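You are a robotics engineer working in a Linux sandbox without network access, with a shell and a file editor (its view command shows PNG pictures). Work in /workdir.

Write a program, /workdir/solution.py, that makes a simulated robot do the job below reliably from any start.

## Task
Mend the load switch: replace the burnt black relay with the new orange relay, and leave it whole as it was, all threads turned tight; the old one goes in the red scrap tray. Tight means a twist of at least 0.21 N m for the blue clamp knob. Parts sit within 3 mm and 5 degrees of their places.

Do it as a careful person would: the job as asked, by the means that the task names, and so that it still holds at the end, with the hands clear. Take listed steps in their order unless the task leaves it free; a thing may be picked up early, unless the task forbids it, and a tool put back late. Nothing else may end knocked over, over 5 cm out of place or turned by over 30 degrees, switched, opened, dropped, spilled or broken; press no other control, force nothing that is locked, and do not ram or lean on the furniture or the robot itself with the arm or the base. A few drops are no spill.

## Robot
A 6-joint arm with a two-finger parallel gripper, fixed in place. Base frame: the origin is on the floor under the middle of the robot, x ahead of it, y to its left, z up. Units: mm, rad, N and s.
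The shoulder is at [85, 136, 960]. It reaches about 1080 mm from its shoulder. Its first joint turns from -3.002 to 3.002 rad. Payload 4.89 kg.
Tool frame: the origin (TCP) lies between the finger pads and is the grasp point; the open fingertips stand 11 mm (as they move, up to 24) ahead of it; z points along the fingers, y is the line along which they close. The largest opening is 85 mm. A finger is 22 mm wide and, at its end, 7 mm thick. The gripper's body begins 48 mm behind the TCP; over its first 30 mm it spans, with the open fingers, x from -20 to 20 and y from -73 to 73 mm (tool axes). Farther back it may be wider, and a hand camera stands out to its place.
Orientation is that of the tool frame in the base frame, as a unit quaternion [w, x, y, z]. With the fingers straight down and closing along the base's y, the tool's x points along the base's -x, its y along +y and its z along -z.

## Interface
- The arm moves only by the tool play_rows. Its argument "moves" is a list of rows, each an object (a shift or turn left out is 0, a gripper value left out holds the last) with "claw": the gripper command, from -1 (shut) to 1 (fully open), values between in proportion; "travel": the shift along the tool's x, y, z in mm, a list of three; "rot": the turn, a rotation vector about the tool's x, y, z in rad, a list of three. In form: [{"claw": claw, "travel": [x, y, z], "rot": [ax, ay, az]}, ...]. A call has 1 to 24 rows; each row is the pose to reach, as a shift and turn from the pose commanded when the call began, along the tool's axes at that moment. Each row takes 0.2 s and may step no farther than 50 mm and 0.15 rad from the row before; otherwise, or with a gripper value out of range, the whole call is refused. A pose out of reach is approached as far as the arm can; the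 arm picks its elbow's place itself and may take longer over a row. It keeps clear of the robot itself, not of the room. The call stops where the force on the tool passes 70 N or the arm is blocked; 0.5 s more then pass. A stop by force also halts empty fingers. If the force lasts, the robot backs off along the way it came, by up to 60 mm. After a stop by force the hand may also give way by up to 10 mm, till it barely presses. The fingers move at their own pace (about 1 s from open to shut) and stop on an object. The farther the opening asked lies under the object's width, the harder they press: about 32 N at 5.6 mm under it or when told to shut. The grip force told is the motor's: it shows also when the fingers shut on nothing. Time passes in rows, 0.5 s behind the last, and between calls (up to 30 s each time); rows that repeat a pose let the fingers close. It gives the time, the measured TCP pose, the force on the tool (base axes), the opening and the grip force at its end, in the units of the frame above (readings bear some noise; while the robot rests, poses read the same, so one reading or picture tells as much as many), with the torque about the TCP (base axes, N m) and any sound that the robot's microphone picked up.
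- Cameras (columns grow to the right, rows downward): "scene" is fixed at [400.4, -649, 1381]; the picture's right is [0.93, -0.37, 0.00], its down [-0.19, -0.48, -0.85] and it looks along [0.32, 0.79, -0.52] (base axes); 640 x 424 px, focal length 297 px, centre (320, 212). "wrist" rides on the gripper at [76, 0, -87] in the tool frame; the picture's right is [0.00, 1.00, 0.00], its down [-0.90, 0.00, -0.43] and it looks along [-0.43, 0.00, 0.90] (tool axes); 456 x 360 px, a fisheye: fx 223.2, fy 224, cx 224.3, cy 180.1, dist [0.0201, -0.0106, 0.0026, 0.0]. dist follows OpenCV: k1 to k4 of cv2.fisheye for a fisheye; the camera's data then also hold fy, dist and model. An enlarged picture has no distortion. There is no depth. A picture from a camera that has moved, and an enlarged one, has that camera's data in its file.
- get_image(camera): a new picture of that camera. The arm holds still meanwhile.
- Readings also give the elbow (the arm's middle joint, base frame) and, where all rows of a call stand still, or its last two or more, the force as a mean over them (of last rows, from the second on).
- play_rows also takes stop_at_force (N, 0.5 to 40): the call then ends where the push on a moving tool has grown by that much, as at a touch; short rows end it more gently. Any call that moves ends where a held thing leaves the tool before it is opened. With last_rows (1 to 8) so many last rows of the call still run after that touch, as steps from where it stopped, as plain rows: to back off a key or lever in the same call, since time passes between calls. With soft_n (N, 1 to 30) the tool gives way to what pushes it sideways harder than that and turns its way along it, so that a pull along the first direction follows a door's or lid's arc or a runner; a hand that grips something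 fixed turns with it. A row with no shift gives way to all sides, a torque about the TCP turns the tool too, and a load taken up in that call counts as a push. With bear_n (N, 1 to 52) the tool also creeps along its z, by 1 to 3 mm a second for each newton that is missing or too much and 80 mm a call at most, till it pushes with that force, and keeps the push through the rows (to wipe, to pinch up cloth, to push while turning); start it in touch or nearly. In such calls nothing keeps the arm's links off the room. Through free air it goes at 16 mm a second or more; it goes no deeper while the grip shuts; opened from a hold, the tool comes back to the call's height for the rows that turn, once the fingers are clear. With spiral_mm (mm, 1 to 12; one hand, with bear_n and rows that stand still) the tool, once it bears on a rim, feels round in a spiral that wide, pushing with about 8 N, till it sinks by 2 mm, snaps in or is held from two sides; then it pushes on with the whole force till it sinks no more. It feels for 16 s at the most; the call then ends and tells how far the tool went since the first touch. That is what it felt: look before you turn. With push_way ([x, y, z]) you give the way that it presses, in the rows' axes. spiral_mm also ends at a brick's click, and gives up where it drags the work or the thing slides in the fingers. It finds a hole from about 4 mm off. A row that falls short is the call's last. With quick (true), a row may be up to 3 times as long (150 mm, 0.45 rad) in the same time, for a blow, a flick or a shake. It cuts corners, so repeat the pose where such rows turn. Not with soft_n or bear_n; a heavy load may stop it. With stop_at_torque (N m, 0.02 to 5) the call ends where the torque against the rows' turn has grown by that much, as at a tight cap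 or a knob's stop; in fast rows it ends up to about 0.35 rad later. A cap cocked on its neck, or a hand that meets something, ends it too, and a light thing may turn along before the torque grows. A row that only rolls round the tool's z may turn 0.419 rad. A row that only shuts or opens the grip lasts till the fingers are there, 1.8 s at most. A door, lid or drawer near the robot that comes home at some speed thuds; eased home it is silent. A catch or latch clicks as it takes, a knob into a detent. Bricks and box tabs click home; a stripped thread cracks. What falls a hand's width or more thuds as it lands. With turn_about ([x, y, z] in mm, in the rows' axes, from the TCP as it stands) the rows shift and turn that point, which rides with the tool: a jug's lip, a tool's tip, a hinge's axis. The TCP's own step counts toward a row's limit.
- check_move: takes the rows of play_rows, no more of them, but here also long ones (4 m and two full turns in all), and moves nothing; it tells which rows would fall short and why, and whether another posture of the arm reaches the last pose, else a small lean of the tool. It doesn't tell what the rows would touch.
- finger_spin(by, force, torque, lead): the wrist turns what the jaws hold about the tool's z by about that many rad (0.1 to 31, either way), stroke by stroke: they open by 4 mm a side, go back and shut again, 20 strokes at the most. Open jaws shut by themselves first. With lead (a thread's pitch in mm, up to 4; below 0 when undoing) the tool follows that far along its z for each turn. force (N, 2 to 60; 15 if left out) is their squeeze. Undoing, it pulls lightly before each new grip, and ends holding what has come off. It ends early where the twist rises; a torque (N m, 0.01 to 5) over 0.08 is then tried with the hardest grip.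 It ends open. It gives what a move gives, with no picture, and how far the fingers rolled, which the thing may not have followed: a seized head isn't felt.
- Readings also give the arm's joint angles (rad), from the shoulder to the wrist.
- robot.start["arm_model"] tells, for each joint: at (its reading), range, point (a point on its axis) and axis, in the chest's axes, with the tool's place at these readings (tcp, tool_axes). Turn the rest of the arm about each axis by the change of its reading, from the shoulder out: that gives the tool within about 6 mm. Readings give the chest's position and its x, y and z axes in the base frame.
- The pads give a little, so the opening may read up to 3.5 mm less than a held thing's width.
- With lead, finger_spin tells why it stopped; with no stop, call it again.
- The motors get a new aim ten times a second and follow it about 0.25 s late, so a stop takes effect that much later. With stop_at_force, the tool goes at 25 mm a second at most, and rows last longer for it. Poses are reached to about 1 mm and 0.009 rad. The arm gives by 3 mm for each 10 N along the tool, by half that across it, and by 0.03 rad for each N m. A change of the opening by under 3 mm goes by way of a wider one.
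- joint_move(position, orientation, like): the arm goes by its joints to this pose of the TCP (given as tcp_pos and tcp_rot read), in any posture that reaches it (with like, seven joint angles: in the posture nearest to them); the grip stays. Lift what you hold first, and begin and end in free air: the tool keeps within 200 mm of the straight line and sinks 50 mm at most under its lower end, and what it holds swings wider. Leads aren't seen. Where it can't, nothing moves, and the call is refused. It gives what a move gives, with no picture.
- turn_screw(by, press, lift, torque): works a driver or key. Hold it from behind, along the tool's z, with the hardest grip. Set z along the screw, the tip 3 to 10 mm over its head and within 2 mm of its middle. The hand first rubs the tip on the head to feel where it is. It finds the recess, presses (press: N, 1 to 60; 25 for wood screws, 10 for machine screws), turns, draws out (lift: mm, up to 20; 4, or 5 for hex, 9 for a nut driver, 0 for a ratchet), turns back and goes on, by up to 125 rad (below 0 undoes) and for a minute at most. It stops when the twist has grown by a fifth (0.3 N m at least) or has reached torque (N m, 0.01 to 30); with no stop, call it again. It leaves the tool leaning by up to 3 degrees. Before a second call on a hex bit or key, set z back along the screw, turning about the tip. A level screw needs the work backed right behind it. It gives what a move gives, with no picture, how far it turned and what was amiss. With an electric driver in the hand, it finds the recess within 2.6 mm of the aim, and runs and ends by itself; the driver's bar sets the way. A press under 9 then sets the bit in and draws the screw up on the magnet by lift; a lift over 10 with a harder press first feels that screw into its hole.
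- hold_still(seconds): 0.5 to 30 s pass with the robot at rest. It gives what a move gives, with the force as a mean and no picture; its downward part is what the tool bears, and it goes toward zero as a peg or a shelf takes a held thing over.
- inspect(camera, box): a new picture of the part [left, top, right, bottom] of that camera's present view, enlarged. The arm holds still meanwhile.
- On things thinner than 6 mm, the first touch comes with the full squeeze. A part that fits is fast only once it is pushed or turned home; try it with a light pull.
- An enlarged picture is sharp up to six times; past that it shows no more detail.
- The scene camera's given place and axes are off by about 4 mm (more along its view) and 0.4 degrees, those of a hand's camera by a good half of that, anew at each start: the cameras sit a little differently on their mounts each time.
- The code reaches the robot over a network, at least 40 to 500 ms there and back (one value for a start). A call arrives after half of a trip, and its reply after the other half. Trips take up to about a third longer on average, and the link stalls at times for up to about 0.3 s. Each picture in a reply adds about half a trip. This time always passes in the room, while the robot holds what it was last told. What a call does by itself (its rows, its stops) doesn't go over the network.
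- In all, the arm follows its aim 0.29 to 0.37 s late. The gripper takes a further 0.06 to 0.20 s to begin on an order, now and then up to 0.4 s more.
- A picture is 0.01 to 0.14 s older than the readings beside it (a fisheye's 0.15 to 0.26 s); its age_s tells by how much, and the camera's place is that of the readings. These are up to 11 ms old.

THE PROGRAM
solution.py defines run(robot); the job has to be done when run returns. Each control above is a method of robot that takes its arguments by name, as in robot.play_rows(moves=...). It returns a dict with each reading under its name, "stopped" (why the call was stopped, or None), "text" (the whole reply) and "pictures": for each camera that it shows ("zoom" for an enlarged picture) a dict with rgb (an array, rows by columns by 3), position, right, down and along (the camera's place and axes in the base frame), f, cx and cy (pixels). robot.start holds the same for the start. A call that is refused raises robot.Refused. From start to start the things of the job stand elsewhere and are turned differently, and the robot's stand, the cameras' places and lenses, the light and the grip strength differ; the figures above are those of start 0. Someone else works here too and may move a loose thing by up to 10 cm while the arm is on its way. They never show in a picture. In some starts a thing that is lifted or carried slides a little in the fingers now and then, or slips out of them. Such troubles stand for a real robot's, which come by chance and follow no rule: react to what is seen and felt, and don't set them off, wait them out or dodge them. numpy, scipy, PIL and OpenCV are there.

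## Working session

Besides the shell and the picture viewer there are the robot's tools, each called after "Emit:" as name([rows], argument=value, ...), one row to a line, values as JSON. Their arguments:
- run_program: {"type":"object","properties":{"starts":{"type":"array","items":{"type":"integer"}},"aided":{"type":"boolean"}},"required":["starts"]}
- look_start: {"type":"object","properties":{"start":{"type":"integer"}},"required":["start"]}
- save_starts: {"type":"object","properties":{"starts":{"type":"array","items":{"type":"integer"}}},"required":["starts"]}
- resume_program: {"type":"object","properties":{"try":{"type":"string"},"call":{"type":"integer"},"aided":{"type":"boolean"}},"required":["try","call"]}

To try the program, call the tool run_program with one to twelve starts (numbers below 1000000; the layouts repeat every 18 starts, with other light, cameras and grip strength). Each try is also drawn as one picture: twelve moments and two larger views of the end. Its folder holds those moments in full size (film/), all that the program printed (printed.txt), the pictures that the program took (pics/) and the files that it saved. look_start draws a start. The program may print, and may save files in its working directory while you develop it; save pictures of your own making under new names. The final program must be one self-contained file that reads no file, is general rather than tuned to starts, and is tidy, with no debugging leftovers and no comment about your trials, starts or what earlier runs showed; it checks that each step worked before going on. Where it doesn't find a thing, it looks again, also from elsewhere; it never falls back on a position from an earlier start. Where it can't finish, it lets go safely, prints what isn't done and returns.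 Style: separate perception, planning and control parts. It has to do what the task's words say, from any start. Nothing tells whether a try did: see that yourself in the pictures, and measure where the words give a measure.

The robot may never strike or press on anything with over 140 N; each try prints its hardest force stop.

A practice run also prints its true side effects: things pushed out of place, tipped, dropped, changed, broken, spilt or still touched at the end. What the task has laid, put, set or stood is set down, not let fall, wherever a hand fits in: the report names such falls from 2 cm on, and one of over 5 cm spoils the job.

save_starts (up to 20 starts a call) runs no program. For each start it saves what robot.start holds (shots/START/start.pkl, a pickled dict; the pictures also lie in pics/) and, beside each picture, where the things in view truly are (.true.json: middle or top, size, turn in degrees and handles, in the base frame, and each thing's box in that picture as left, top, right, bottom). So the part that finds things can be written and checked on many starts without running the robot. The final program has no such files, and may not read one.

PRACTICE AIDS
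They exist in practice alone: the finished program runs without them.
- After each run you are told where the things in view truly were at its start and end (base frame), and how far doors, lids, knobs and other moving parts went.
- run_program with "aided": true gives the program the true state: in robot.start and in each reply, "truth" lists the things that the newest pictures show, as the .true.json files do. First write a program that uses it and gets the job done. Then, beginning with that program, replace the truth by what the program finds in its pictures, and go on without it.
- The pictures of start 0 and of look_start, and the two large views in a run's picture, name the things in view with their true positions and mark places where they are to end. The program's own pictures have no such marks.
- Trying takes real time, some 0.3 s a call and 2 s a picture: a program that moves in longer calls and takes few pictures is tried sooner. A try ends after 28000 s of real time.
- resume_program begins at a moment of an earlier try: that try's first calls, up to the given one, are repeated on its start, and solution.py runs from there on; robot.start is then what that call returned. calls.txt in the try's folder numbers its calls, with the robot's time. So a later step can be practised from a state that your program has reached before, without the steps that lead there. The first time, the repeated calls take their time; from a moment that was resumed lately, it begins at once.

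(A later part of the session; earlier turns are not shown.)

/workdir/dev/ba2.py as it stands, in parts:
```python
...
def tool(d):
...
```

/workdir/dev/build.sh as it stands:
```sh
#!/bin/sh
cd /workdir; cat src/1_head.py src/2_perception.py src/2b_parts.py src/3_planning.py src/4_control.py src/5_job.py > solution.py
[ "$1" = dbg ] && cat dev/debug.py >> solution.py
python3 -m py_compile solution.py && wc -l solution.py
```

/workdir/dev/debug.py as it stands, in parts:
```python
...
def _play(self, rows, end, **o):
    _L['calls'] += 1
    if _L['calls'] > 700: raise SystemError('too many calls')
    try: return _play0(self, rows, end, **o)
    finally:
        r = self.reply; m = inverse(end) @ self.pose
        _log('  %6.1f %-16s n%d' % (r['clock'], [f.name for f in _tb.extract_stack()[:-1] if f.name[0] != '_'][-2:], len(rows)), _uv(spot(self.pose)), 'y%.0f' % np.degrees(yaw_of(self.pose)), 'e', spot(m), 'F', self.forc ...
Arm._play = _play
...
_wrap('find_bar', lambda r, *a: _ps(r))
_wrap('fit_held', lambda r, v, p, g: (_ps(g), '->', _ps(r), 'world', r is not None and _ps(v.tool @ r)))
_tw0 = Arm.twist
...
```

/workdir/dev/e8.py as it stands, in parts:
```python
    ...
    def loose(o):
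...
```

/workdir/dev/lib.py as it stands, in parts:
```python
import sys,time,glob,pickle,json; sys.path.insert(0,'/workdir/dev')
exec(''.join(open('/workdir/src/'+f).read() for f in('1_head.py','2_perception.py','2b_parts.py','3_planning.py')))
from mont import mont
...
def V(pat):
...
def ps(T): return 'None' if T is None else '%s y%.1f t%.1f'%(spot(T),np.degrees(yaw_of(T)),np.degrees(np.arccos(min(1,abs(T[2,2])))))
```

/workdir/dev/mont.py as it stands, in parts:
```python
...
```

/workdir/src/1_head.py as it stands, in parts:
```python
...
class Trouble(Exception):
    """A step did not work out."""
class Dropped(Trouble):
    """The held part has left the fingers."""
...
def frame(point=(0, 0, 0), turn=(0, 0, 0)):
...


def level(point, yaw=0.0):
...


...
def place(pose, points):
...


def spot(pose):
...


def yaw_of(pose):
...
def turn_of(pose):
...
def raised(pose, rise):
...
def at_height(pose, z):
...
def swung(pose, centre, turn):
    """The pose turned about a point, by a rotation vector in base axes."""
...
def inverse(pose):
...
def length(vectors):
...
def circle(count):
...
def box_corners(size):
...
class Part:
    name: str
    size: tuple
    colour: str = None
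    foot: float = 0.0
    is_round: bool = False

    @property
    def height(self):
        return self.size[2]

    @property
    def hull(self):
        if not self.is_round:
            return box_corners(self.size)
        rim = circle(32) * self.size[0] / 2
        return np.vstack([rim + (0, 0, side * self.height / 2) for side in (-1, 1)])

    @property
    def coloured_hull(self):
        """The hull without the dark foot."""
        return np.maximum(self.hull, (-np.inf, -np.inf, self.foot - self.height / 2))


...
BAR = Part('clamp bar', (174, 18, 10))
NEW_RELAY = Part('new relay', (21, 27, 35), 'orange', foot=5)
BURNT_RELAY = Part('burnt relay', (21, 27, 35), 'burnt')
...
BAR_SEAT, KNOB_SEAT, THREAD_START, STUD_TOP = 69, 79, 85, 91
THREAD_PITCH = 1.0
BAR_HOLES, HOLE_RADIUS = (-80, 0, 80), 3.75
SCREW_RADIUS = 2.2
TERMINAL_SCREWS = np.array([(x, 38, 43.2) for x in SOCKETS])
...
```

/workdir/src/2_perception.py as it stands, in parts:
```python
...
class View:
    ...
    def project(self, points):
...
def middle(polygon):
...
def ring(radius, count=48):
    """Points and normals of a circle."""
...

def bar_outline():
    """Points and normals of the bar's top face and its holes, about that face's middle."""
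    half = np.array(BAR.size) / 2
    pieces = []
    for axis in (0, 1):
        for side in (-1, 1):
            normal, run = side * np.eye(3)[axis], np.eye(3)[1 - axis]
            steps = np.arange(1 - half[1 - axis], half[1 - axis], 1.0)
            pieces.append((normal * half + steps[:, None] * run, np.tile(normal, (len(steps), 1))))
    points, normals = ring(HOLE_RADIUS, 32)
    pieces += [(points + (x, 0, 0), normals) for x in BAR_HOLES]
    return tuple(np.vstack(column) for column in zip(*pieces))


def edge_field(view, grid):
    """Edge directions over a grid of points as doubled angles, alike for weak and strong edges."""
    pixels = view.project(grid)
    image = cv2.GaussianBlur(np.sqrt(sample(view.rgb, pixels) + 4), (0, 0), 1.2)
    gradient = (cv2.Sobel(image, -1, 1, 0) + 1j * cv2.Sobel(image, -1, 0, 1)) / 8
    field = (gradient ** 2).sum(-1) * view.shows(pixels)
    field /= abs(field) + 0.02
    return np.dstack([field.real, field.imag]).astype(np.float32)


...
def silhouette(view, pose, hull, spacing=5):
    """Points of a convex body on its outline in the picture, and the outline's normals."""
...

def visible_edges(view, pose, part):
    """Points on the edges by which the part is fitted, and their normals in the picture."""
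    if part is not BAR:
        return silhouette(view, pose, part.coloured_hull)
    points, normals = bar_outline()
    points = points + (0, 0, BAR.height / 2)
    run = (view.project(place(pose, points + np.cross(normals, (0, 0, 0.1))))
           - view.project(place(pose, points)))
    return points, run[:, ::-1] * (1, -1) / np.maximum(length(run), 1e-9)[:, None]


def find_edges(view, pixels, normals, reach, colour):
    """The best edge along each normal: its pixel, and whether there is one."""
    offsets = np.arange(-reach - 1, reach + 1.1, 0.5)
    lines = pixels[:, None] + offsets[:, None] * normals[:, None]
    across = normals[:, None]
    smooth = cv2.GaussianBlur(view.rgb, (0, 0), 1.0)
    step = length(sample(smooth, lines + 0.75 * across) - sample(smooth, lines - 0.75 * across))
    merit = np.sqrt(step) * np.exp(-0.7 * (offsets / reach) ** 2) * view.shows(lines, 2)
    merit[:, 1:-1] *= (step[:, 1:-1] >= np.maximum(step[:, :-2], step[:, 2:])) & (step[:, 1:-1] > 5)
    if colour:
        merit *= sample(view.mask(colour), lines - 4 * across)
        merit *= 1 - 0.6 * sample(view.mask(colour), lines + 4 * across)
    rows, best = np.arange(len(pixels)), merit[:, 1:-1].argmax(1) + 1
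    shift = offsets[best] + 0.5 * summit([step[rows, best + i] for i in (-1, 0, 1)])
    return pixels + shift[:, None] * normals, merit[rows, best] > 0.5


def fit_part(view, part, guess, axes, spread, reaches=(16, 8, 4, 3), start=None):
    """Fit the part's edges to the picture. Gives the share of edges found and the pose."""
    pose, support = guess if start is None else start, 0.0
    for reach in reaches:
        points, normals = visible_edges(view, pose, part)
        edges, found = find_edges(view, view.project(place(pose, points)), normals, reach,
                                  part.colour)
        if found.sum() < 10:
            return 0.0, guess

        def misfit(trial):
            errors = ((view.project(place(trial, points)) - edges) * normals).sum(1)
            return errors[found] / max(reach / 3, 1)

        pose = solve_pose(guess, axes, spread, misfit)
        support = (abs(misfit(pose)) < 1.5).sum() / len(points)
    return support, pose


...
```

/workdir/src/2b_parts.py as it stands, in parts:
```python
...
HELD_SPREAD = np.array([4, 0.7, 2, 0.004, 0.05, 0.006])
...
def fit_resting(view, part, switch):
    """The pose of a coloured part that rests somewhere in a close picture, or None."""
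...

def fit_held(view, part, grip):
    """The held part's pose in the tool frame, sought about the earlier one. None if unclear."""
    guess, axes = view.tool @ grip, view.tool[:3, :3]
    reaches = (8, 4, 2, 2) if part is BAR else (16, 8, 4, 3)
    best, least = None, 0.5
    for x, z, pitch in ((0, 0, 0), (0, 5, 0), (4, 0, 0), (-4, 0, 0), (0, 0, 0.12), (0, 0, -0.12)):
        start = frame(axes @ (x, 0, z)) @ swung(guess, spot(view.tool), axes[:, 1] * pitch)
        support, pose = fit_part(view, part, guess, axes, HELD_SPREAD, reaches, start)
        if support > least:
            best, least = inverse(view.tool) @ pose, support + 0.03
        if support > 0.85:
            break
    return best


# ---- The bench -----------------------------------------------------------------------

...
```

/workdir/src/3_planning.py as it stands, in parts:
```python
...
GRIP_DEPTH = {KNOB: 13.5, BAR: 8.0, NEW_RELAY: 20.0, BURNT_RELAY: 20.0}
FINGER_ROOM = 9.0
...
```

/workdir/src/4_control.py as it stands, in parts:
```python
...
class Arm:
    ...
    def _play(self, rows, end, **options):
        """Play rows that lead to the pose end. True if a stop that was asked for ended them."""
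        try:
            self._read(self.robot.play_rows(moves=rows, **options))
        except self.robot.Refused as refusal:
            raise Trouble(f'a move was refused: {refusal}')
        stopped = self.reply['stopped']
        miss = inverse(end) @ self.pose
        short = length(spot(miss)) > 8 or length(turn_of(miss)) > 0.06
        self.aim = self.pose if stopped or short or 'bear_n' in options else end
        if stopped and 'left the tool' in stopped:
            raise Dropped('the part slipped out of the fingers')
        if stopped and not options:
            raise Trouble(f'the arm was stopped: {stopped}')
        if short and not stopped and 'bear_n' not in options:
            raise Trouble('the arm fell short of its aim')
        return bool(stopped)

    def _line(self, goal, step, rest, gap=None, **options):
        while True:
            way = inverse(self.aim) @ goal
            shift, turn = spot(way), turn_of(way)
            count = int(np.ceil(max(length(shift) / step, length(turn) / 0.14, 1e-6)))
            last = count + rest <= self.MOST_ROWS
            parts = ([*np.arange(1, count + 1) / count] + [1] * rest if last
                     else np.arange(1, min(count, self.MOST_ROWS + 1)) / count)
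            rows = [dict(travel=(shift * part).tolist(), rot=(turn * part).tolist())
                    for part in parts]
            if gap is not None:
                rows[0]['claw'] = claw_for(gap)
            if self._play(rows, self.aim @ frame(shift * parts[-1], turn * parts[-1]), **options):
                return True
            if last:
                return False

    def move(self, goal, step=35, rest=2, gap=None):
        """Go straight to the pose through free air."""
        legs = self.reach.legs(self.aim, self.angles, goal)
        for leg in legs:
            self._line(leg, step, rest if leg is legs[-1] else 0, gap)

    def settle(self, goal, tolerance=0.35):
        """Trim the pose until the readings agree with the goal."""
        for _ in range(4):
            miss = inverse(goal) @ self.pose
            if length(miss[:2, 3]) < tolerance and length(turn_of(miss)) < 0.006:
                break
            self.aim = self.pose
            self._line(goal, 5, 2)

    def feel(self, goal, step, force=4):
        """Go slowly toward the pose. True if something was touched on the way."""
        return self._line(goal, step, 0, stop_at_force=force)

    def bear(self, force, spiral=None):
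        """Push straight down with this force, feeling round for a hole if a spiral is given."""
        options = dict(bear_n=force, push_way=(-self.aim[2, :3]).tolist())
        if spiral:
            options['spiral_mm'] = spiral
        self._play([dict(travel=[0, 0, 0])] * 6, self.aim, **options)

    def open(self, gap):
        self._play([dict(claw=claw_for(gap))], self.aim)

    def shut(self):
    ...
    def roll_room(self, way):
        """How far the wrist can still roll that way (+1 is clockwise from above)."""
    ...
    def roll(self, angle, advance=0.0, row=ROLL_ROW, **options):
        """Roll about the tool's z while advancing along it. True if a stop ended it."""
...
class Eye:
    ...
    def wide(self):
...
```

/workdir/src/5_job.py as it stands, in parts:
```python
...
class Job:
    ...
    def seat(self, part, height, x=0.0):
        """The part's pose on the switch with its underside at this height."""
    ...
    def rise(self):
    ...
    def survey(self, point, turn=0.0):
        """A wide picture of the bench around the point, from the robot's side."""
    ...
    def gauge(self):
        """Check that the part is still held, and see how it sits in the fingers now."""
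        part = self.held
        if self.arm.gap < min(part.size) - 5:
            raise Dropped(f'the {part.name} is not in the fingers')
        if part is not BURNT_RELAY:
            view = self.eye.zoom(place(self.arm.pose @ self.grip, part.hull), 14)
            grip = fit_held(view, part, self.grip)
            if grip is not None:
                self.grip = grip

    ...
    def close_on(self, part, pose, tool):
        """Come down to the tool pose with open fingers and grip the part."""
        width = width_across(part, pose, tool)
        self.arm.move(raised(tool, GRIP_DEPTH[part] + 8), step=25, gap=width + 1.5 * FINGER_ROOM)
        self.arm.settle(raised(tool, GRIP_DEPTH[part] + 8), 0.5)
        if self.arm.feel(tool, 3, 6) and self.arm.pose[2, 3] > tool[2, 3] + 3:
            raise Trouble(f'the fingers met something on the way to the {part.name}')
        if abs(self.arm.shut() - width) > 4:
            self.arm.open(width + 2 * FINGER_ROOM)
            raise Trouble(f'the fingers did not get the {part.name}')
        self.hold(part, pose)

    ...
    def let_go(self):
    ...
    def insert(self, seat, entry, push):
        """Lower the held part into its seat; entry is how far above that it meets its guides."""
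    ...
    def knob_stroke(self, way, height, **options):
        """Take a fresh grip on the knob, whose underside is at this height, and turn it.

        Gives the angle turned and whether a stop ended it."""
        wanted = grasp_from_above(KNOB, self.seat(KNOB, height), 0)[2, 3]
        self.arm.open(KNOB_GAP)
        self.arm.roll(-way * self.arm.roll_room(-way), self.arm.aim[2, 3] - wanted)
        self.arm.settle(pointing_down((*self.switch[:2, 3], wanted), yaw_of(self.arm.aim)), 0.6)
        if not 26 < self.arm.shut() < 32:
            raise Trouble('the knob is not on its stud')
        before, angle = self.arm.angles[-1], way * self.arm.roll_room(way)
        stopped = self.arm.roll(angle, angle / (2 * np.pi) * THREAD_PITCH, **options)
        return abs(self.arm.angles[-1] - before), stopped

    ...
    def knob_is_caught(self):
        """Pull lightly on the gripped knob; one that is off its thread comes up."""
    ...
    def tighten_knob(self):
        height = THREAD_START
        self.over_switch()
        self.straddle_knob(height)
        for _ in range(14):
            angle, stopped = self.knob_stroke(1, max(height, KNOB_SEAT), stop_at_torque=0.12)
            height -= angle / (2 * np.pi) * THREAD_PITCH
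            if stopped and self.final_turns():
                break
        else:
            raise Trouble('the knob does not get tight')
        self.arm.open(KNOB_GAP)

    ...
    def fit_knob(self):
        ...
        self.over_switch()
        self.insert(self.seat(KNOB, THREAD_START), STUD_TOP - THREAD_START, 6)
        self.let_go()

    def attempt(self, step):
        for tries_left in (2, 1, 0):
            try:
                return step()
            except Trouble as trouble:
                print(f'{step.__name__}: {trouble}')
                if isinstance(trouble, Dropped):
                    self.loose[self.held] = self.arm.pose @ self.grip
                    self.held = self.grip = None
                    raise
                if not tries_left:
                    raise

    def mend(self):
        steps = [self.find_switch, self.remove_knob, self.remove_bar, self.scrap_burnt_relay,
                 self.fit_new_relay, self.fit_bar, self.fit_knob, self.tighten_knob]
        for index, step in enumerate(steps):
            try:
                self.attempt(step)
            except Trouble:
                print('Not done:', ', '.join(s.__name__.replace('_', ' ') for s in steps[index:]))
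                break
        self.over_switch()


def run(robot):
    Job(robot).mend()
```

View /workdir/pics/m.png

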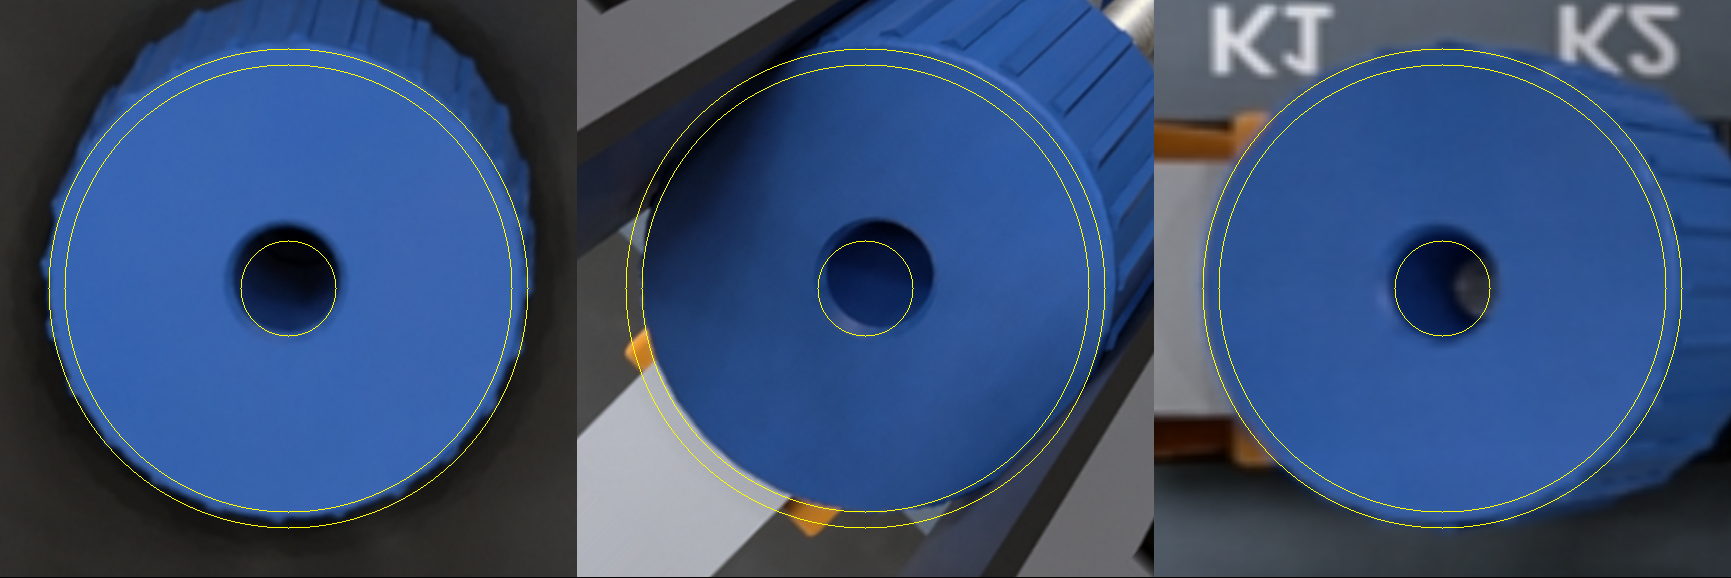

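```bash
cd /workdir && cat > dev/dims2.py <<'E'
exec(open('/workdir/dev/lib.py').read())
def knob(d): r,top,bot=d; return np.vstack([circle(32)*r+(0,0,8.5-top),circle(32)*r+(0,0,-8.5+bot)])
def relay(d):
    sx,sy,b,foot=d; c=box_corners((sx,sy,35)); c[c[:,2]<0,2]=-17.5+foot
    out=[]
    for p in c:
        s=np.sign(p)
        for k in range(3):
            q=p-s*b*(1-np.eye(3)[k])
            if p[2]<0: q[2]=p[2]
            out.append(q)
    return np.array(out)
def tune(model,d0,colour,items,prior):
    x=np.r_[d0,np.zeros(3*len(items))]; n=len(d0)
    for reach in (12,6,3,3):
        obs=[]
        for i,(v,T) in enumerate(items):
            P=T@level((*x[n+3*i:][:2],0),x[n+3*i+2]/20); H=model(x[:n]); px=v.project(place(P,H))
            o=cv2.convexHull(px.astype(np.float32),returnPoints=False).ravel(); A=[];B=[];W=[];N=[]
            for a,b in zip(o,np.roll(o,-1)):
                run=px[b]-px[a]; c=max(1,int(length(run)/5)); nn=np.array([run[1],-run[0]])/length(run); nn*=np.sign(nn@(px[a]-px.mean(0)))
                for s in (np.arange(c)+.5)/c: A.append(a);B.append(b);W.append(s);N.append(nn)
            A,B,W,N=map(np.array,(A,B,W,N)); pts=H[A]+(H[B]-H[A])*W[:,None]
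            ed,f=find_edges(v,v.project(place(P,pts)),N,reach,colour)
            if v.d['held'] and colour=='blue': f&=abs(place(inverse(v.tool)@P,pts)[:,1])<12.5
            obs.append((A[f],B[f],W[f],N[f],ed[f]))
        def res(x):
            H=model(x[:n]); return np.concatenate([((v.project(place(T@level((*x[n+3*i:][:2],0),x[n+3*i+2]/20),H[A]+(H[B]-H[A])*W[:,None]))-ed)*N).sum(1) for i,((v,T),(A,B,W,N,ed)) in enumerate(zip(items,obs))]+[(x[:n]-d0)/prior,x[n:]/3])
        s=least_squares(res,x,loss='cauchy',f_scale=reach/4); x=s.x
    print(x[:n],x[n:].reshape(-1,3).round(1).tolist(),np.median(abs(s.fun)).round(2))
if __name__=='__main__':
    g=lambda n:V('013_start0/v%03d'%n)[0]
    held=lambda v,z:(v,v.tool@frame((0,0,z),(np.pi,0,0)))
    K=[(g(20),level((377,569,807.6))),held(g(22),15.9),held(g(8),18.4)]
    for k in ([K[0]],[K[1]],[K[2]],K): tune(knob,[14.7,0,1],'blue',k,np.array([1,.01,2]))
    R=[(g(14),level((267,650,816.6),-.035)),held(g(16),19.3)]
    for k in ([R[0]],[R[1]],R): tune(relay,[21,27,1,5],'orange',k,np.array([.3,.3,1,2]))
E
python3 dev/dims2.py
```

```text
[15.29  0.    6.74] [[-0.1, -0.6, 0.8]] 0.49
[14.96  0.    4.56] [[2.4, -0.1, 0.8]] 0.19
[14.96  0.    4.5 ] [[0.7, -0.4, 0.6]] 0.3
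[15.07  0.    5.  ] [[-0.2, -0.4, 1.2], [2.5, -0.0, 0.8], [0.9, -0.4, 0.6]] 0.3
[20.97 27.01  0.62  6.48] [[0.1, -0.9, 0.0]] 0.07
[21.69 26.48  0.5   7.89] [[1.4, -0.3, -0.1]] 0.2
[20.9  26.96  0.68  6.15] [[0.0, -0.9, 0.0], [0.9, -0.4, 0.0]] 0.26
```

```bash
cd /workdir && cat > dev/ed.py <<'E'
def edit(f,*pairs):
    p='/workdir/src/'+f; s=open(p).read()
    for a,b in zip(pairs[::2],pairs[1::2]):
        if isinstance(a,tuple):
            i=s.index(a[0]); j=s.index(a[1],i) if a[1] else len(s); s=s[:i]+b+s[j:]
        else:
            assert s.count(a)==1,(f,a,s.count(a)); s=s.replace(a,b)
    open(p,'w').write(s)
E
python3 - <<'E'
exec(open('/workdir/dev/ed.py').read())
edit('1_head.py',
("    @property\n    def coloured_hull","BAR = "),'''    @property
    def coloured_hull(self):
        """The hull as it looks: with its bevels and without its dark or narrow foot."""
        corners = self.hull
        if self.bevel:
            corners = np.vstack([corners - np.sign(corners) * (1 - axis) * self.bevel
                                 for axis in np.eye(3)])
        return np.maximum(corners, (-np.inf, -np.inf, self.foot - self.height / 2))


KNOB = Part('knob', (30, 30, 17), 'blue', foot=4.5, is_round=True)
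''',
"    is_round: bool","    bevel: float = 0.0\n    is_round: bool",
"'orange', foot=5","'orange', foot=6.2, bevel=0.65",
"BAR_HOLES, HOLE_RADIUS = (-80, 0, 80), 3.75","BAR_HOLES, HOLE_RADIUS = (-80, 0, 80), 3.75\nKNOB_BORE = 3.45")
edit('2_perception.py',
("def bar_outline","def edge_field"),'''def rectangle(size, spacing):
    """Points and normals of a rectangle."""
    half, pieces = np.array([size[0], size[1], 0]) / 2, []
    for axis in (0, 1):
        for side in (-1, 1):
            normal, run = side * np.eye(3)[axis], np.eye(3)[1 - axis]
            steps = np.arange(1 - half[1 - axis], half[1 - axis] - 0.9, spacing)
            pieces.append((normal * half + steps[:, None] * run, np.tile(normal, (len(steps), 1))))
    return joined(pieces)


def joined(outlines):
    return tuple(np.vstack(column) for column in zip(*outlines))


def bar_outline():
    """Points and normals of the bar's top face and its holes, about that face's middle."""
    points, normals = ring(HOLE_RADIUS, 32)
    return joined([rectangle(BAR.size, 1.0)] + [(points + (x, 0, 0), normals) for x in BAR_HOLES])


''',
("def visible_edges","def find_edges"),'''def top_edges(view, pose, part):
    """Points and normals of the edges of the part's top that do not lie on its silhouette."""
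    if part is BAR:
        return bar_outline()
    points, normals = (ring(part.size[0] / 2 - 0.3, 64) if part.is_round
                       else rectangle(np.subtract(part.size, part.bevel), 1.0))
    sight = place(inverse(pose), spot(view.camera)) - points
    sight /= length(sight)[:, None]
    creased = ((sight * normals).sum(1) > 0.25) & (sight[:, 2] > 0.3)
    edges = [(points[creased], normals[creased])]
    return joined(edges + [ring(KNOB_BORE, 24)] * bool(part.is_round and sight[0, 2] > 0.5))


def visible_edges(view, pose, part):
    """Points on the edges by which the part is fitted, and their normals in the picture."""
    points, normals = top_edges(view, pose, part)
    points = points + (0, 0, (part.height - part.bevel) / 2)
    run = (view.project(place(pose, points + np.cross(normals, (0, 0, 0.1))))
           - view.project(place(pose, points)))
    top = (points, run[:, ::-1] * (1, -1) / np.maximum(length(run), 1e-9)[:, None])
    return top if part is BAR else joined([top, silhouette(view, pose, part.coloured_hull)])


''',
"reaches=(16, 8, 4, 3), start=None):","reaches=(16, 8, 4, 3), start=None, hidden=None):",
"""        points, normals = visible_edges(view, pose, part)
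""","""        points, normals = visible_edges(view, pose, part)
        if hidden:
            shown = ~hidden(place(pose, points))
            points, normals = points[shown], normals[shown]
""")
edit('2b_parts.py',
("def fit_held","# ---- The bench"),'''def fit_held(view, part, grip, gap):
    """The held part's pose in the tool frame, sought about the earlier one. None if unclear."""
    def in_pads(points):
        x, y, z = place(inverse(view.tool), points).T
        return (abs(x) < 12) & (abs(y) > gap / 2 - 1) & (z < 25)

    guess, axes = view.tool @ grip, view.tool[:3, :3]
    reaches = (8, 4, 2, 2) if part is BAR else (16, 8, 4, 3)
    best, least = None, 0.5
    for x, z, pitch in ((0, 0, 0), (0, 5, 0), (4, 0, 0), (-4, 0, 0), (0, 0, 0.12), (0, 0, -0.12)):
        start = frame(axes @ (x, 0, z)) @ swung(guess, spot(view.tool), axes[:, 1] * pitch)
        support, pose = fit_part(view, part, guess, axes, HELD_SPREAD, reaches, start, in_pads)
        if support > least:
            best, least = inverse(view.tool) @ pose, support + 0.03
        if support > 0.8:
            break
    return best


''')
edit('4_control.py',
("        miss = inverse(end) @ self.pose\n        short","    def _line"),'''        self.aim = end
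        if stopped or 'bear_n' in options or not self.is_at(end, 2.5, 0.02):
            self.aim = self.pose
        if stopped and 'left the tool' in stopped:
            raise Dropped('the part slipped out of the fingers')
        if stopped and not options:
            raise Trouble(f'the arm was stopped: {stopped}')
        if not stopped and 'bear_n' not in options and not self.is_at(end, 20, 0.1):
            raise Trouble('the arm fell short of its aim')
        return bool(stopped)

    def is_at(self, pose, distance, angle):
        miss = inverse(pose) @ self.pose
        return length(spot(miss)) < distance and length(turn_of(miss)) < angle

''',
("    def move(self","    def feel"),'''    def move(self, goal, step=35, rest=2, gap=None):
        """Go straight to the pose through free air."""
        legs = self.reach.legs(self.aim, self.angles, goal)
        for leg in legs:
            self._line(leg, step, rest if leg is legs[-1] else 0, gap)
        if not self.is_at(goal, 4, 0.03):
            self._line(goal, 10, 2)
        if not self.is_at(goal, 4, 0.03):
            raise Trouble('the arm fell short of its aim')

    def settle(self, goal, tolerance=0.7):
        """Trim the pose sideways until the readings agree with the goal."""
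        for _ in range(2):
            if self.is_at(at_height(goal, self.pose[2, 3]), tolerance, 0.008):
                break
            self.aim = frame((spot(self.pose) - spot(self.aim)) * 0.7) @ self.aim
            self._line(goal, 5, 2)

    def orbit(self, centre, angle, sink):
        """Turn clockwise about the upright axis through the centre, sinking meanwhile."""
        count = int(abs(angle) / 2.5) + 1
        for _ in range(count):
            poses = [inverse(self.aim) @ raised(swung(self.aim, centre, (0, 0, -angle * part)),
                                                -sink * part)
                     for part in np.linspace(0, 1 / count, 19)[1:]]
            self._play([dict(travel=spot(pose).tolist(), rot=turn_of(pose).tolist())
                        for pose in poses], self.aim @ poses[-1])

''')
edit('5_job.py',
"fit_held(view, part, self.grip)","fit_held(view, part, self.grip, self.arm.gap)",
"raised(tool, GRIP_DEPTH[part] + 8), 0.5)","raised(tool, GRIP_DEPTH[part] + 8), 0.9)",
"yaw_of(self.arm.aim)), 0.6)","yaw_of(self.arm.aim)), 0.9)",
("        self.insert(self.seat(KNOB, THREAD_START)","    def mend"),'''        self.insert(self.seat(KNOB, THREAD_START), STUD_TOP - THREAD_START, 6)
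        angle = min(self.arm.roll_room(1), 4.5)
        self.arm.orbit(spot(self.switch), angle, angle / (2 * np.pi) * THREAD_PITCH + 0.5)
        if not self.knob_is_caught():
            raise Trouble('the knob does not catch its thread')
        self.let_go()

    def back_off(self):
        """Come up from whatever the hand was at, opening it unless it carries a part."""
        if not self.held:
            self.arm.open(self.arm.gap + 1.3 * FINGER_ROOM)
        self.rise()

    def attempt(self, step):
        for tries_left in (2, 1, 0):
            try:
                return step()
            except Trouble as trouble:
                print(f'{step.__name__}: {trouble}')
                if isinstance(trouble, Dropped):
                    self.loose[self.held] = self.arm.pose @ self.grip
                    self.held = self.grip = None
                    self.back_off()
                    self.eye.wide()
                    self.survey(spot(self.switch))
                    raise
                self.back_off()
                if not tries_left:
                    raise

''',
"        height = THREAD_START\n","        height = THREAD_START - 0.7\n")
E
sed -i "s/lambda r, v, p, g: /lambda r, v, p, g, gap: /; s/r\['text'\]\[r\['text'\].find('spiral') - 60:\]\[:260\].replace('\\\\n', ' ') if 'spiral_mm' in o else ''/[l for l in r['text'].split('\\\\n') if l.split(':')[0] not in ('clock', 'tcp_pos', 'tcp_rot', 'force', 'moment', 'finger_gap', 'gripper_force', 'joint angles', 'elbow', 'chest position', 'chest axes', 'stopped', 'heard')] if 'bear_n' in o else ''/" dev/debug.py
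sed -i "s/(r\['stopped'\] or '')\[:170\]/(r['stopped'] or '').replace('the force on the tool changed by as much as was asked', 'TOUCH').split('; the commanded pose')[0][:200]/; s/'  %6.1f %-16s n%d' % (r\['clock'\], \[f.name for f in _tb.extract_stack()\[:-1\] if f.name\[0\] != '_'\]\[-2:\]/'  %6.1f %s n%d' % (r['clock'], '>'.join([f.name for f in _tb.extract_stack()[:-1] if f.name[0] != '_'][-2:])/" dev/debug.py; dev/build.sh dbg; python3 - <<'E'
exec(open('/workdir/dev/lib.py').read())
for n,part in((8,KNOB),(22,KNOB),(16,NEW_RELAY),(11,BAR),(19,BAR)):
    v=V('013_start0/v%03d'%n)[0]; print(n,ps(v.d['grip']),'->',ps(fit_held(v,part,v.d['grip'],v.d['gap'])))
for n,part in((20,KNOB),(14,NEW_RELAY)):
    v=V('013_start0/v%03d'%n)[0]; print(n,ps(fit_resting(v,part,v.d['switch'])))
E
```

```text
1493 solution.py
8 [-0.03  0.   18.06] y67.8 t0.1 -> [ 0.48  0.37 18.79] y67.8 t0.5
22 [ 0.63  0.   20.04] y-123.9 t0.2 -> [ 2.11  0.07 16.31] y-124.0 t0.7
16 [ 0.16  0.   21.23] y-0.2 t0.3 -> [ 0.72  0.34 19.54] y0.2 t0.1
11 [-0.26  0.   20.23] y0.1 t0.2 -> [-0.11  0.15 19.92] y0.2 t0.4
19 [-0.22  0.   21.07] y-0.0 t0.6 -> [ 0.21  0.12 21.07] y0.3 t0.7
20 [376.85 568.39 808.33] y49.3 t0.0
14 [266.9  649.13 821.89] y-1.9 t0.0
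```

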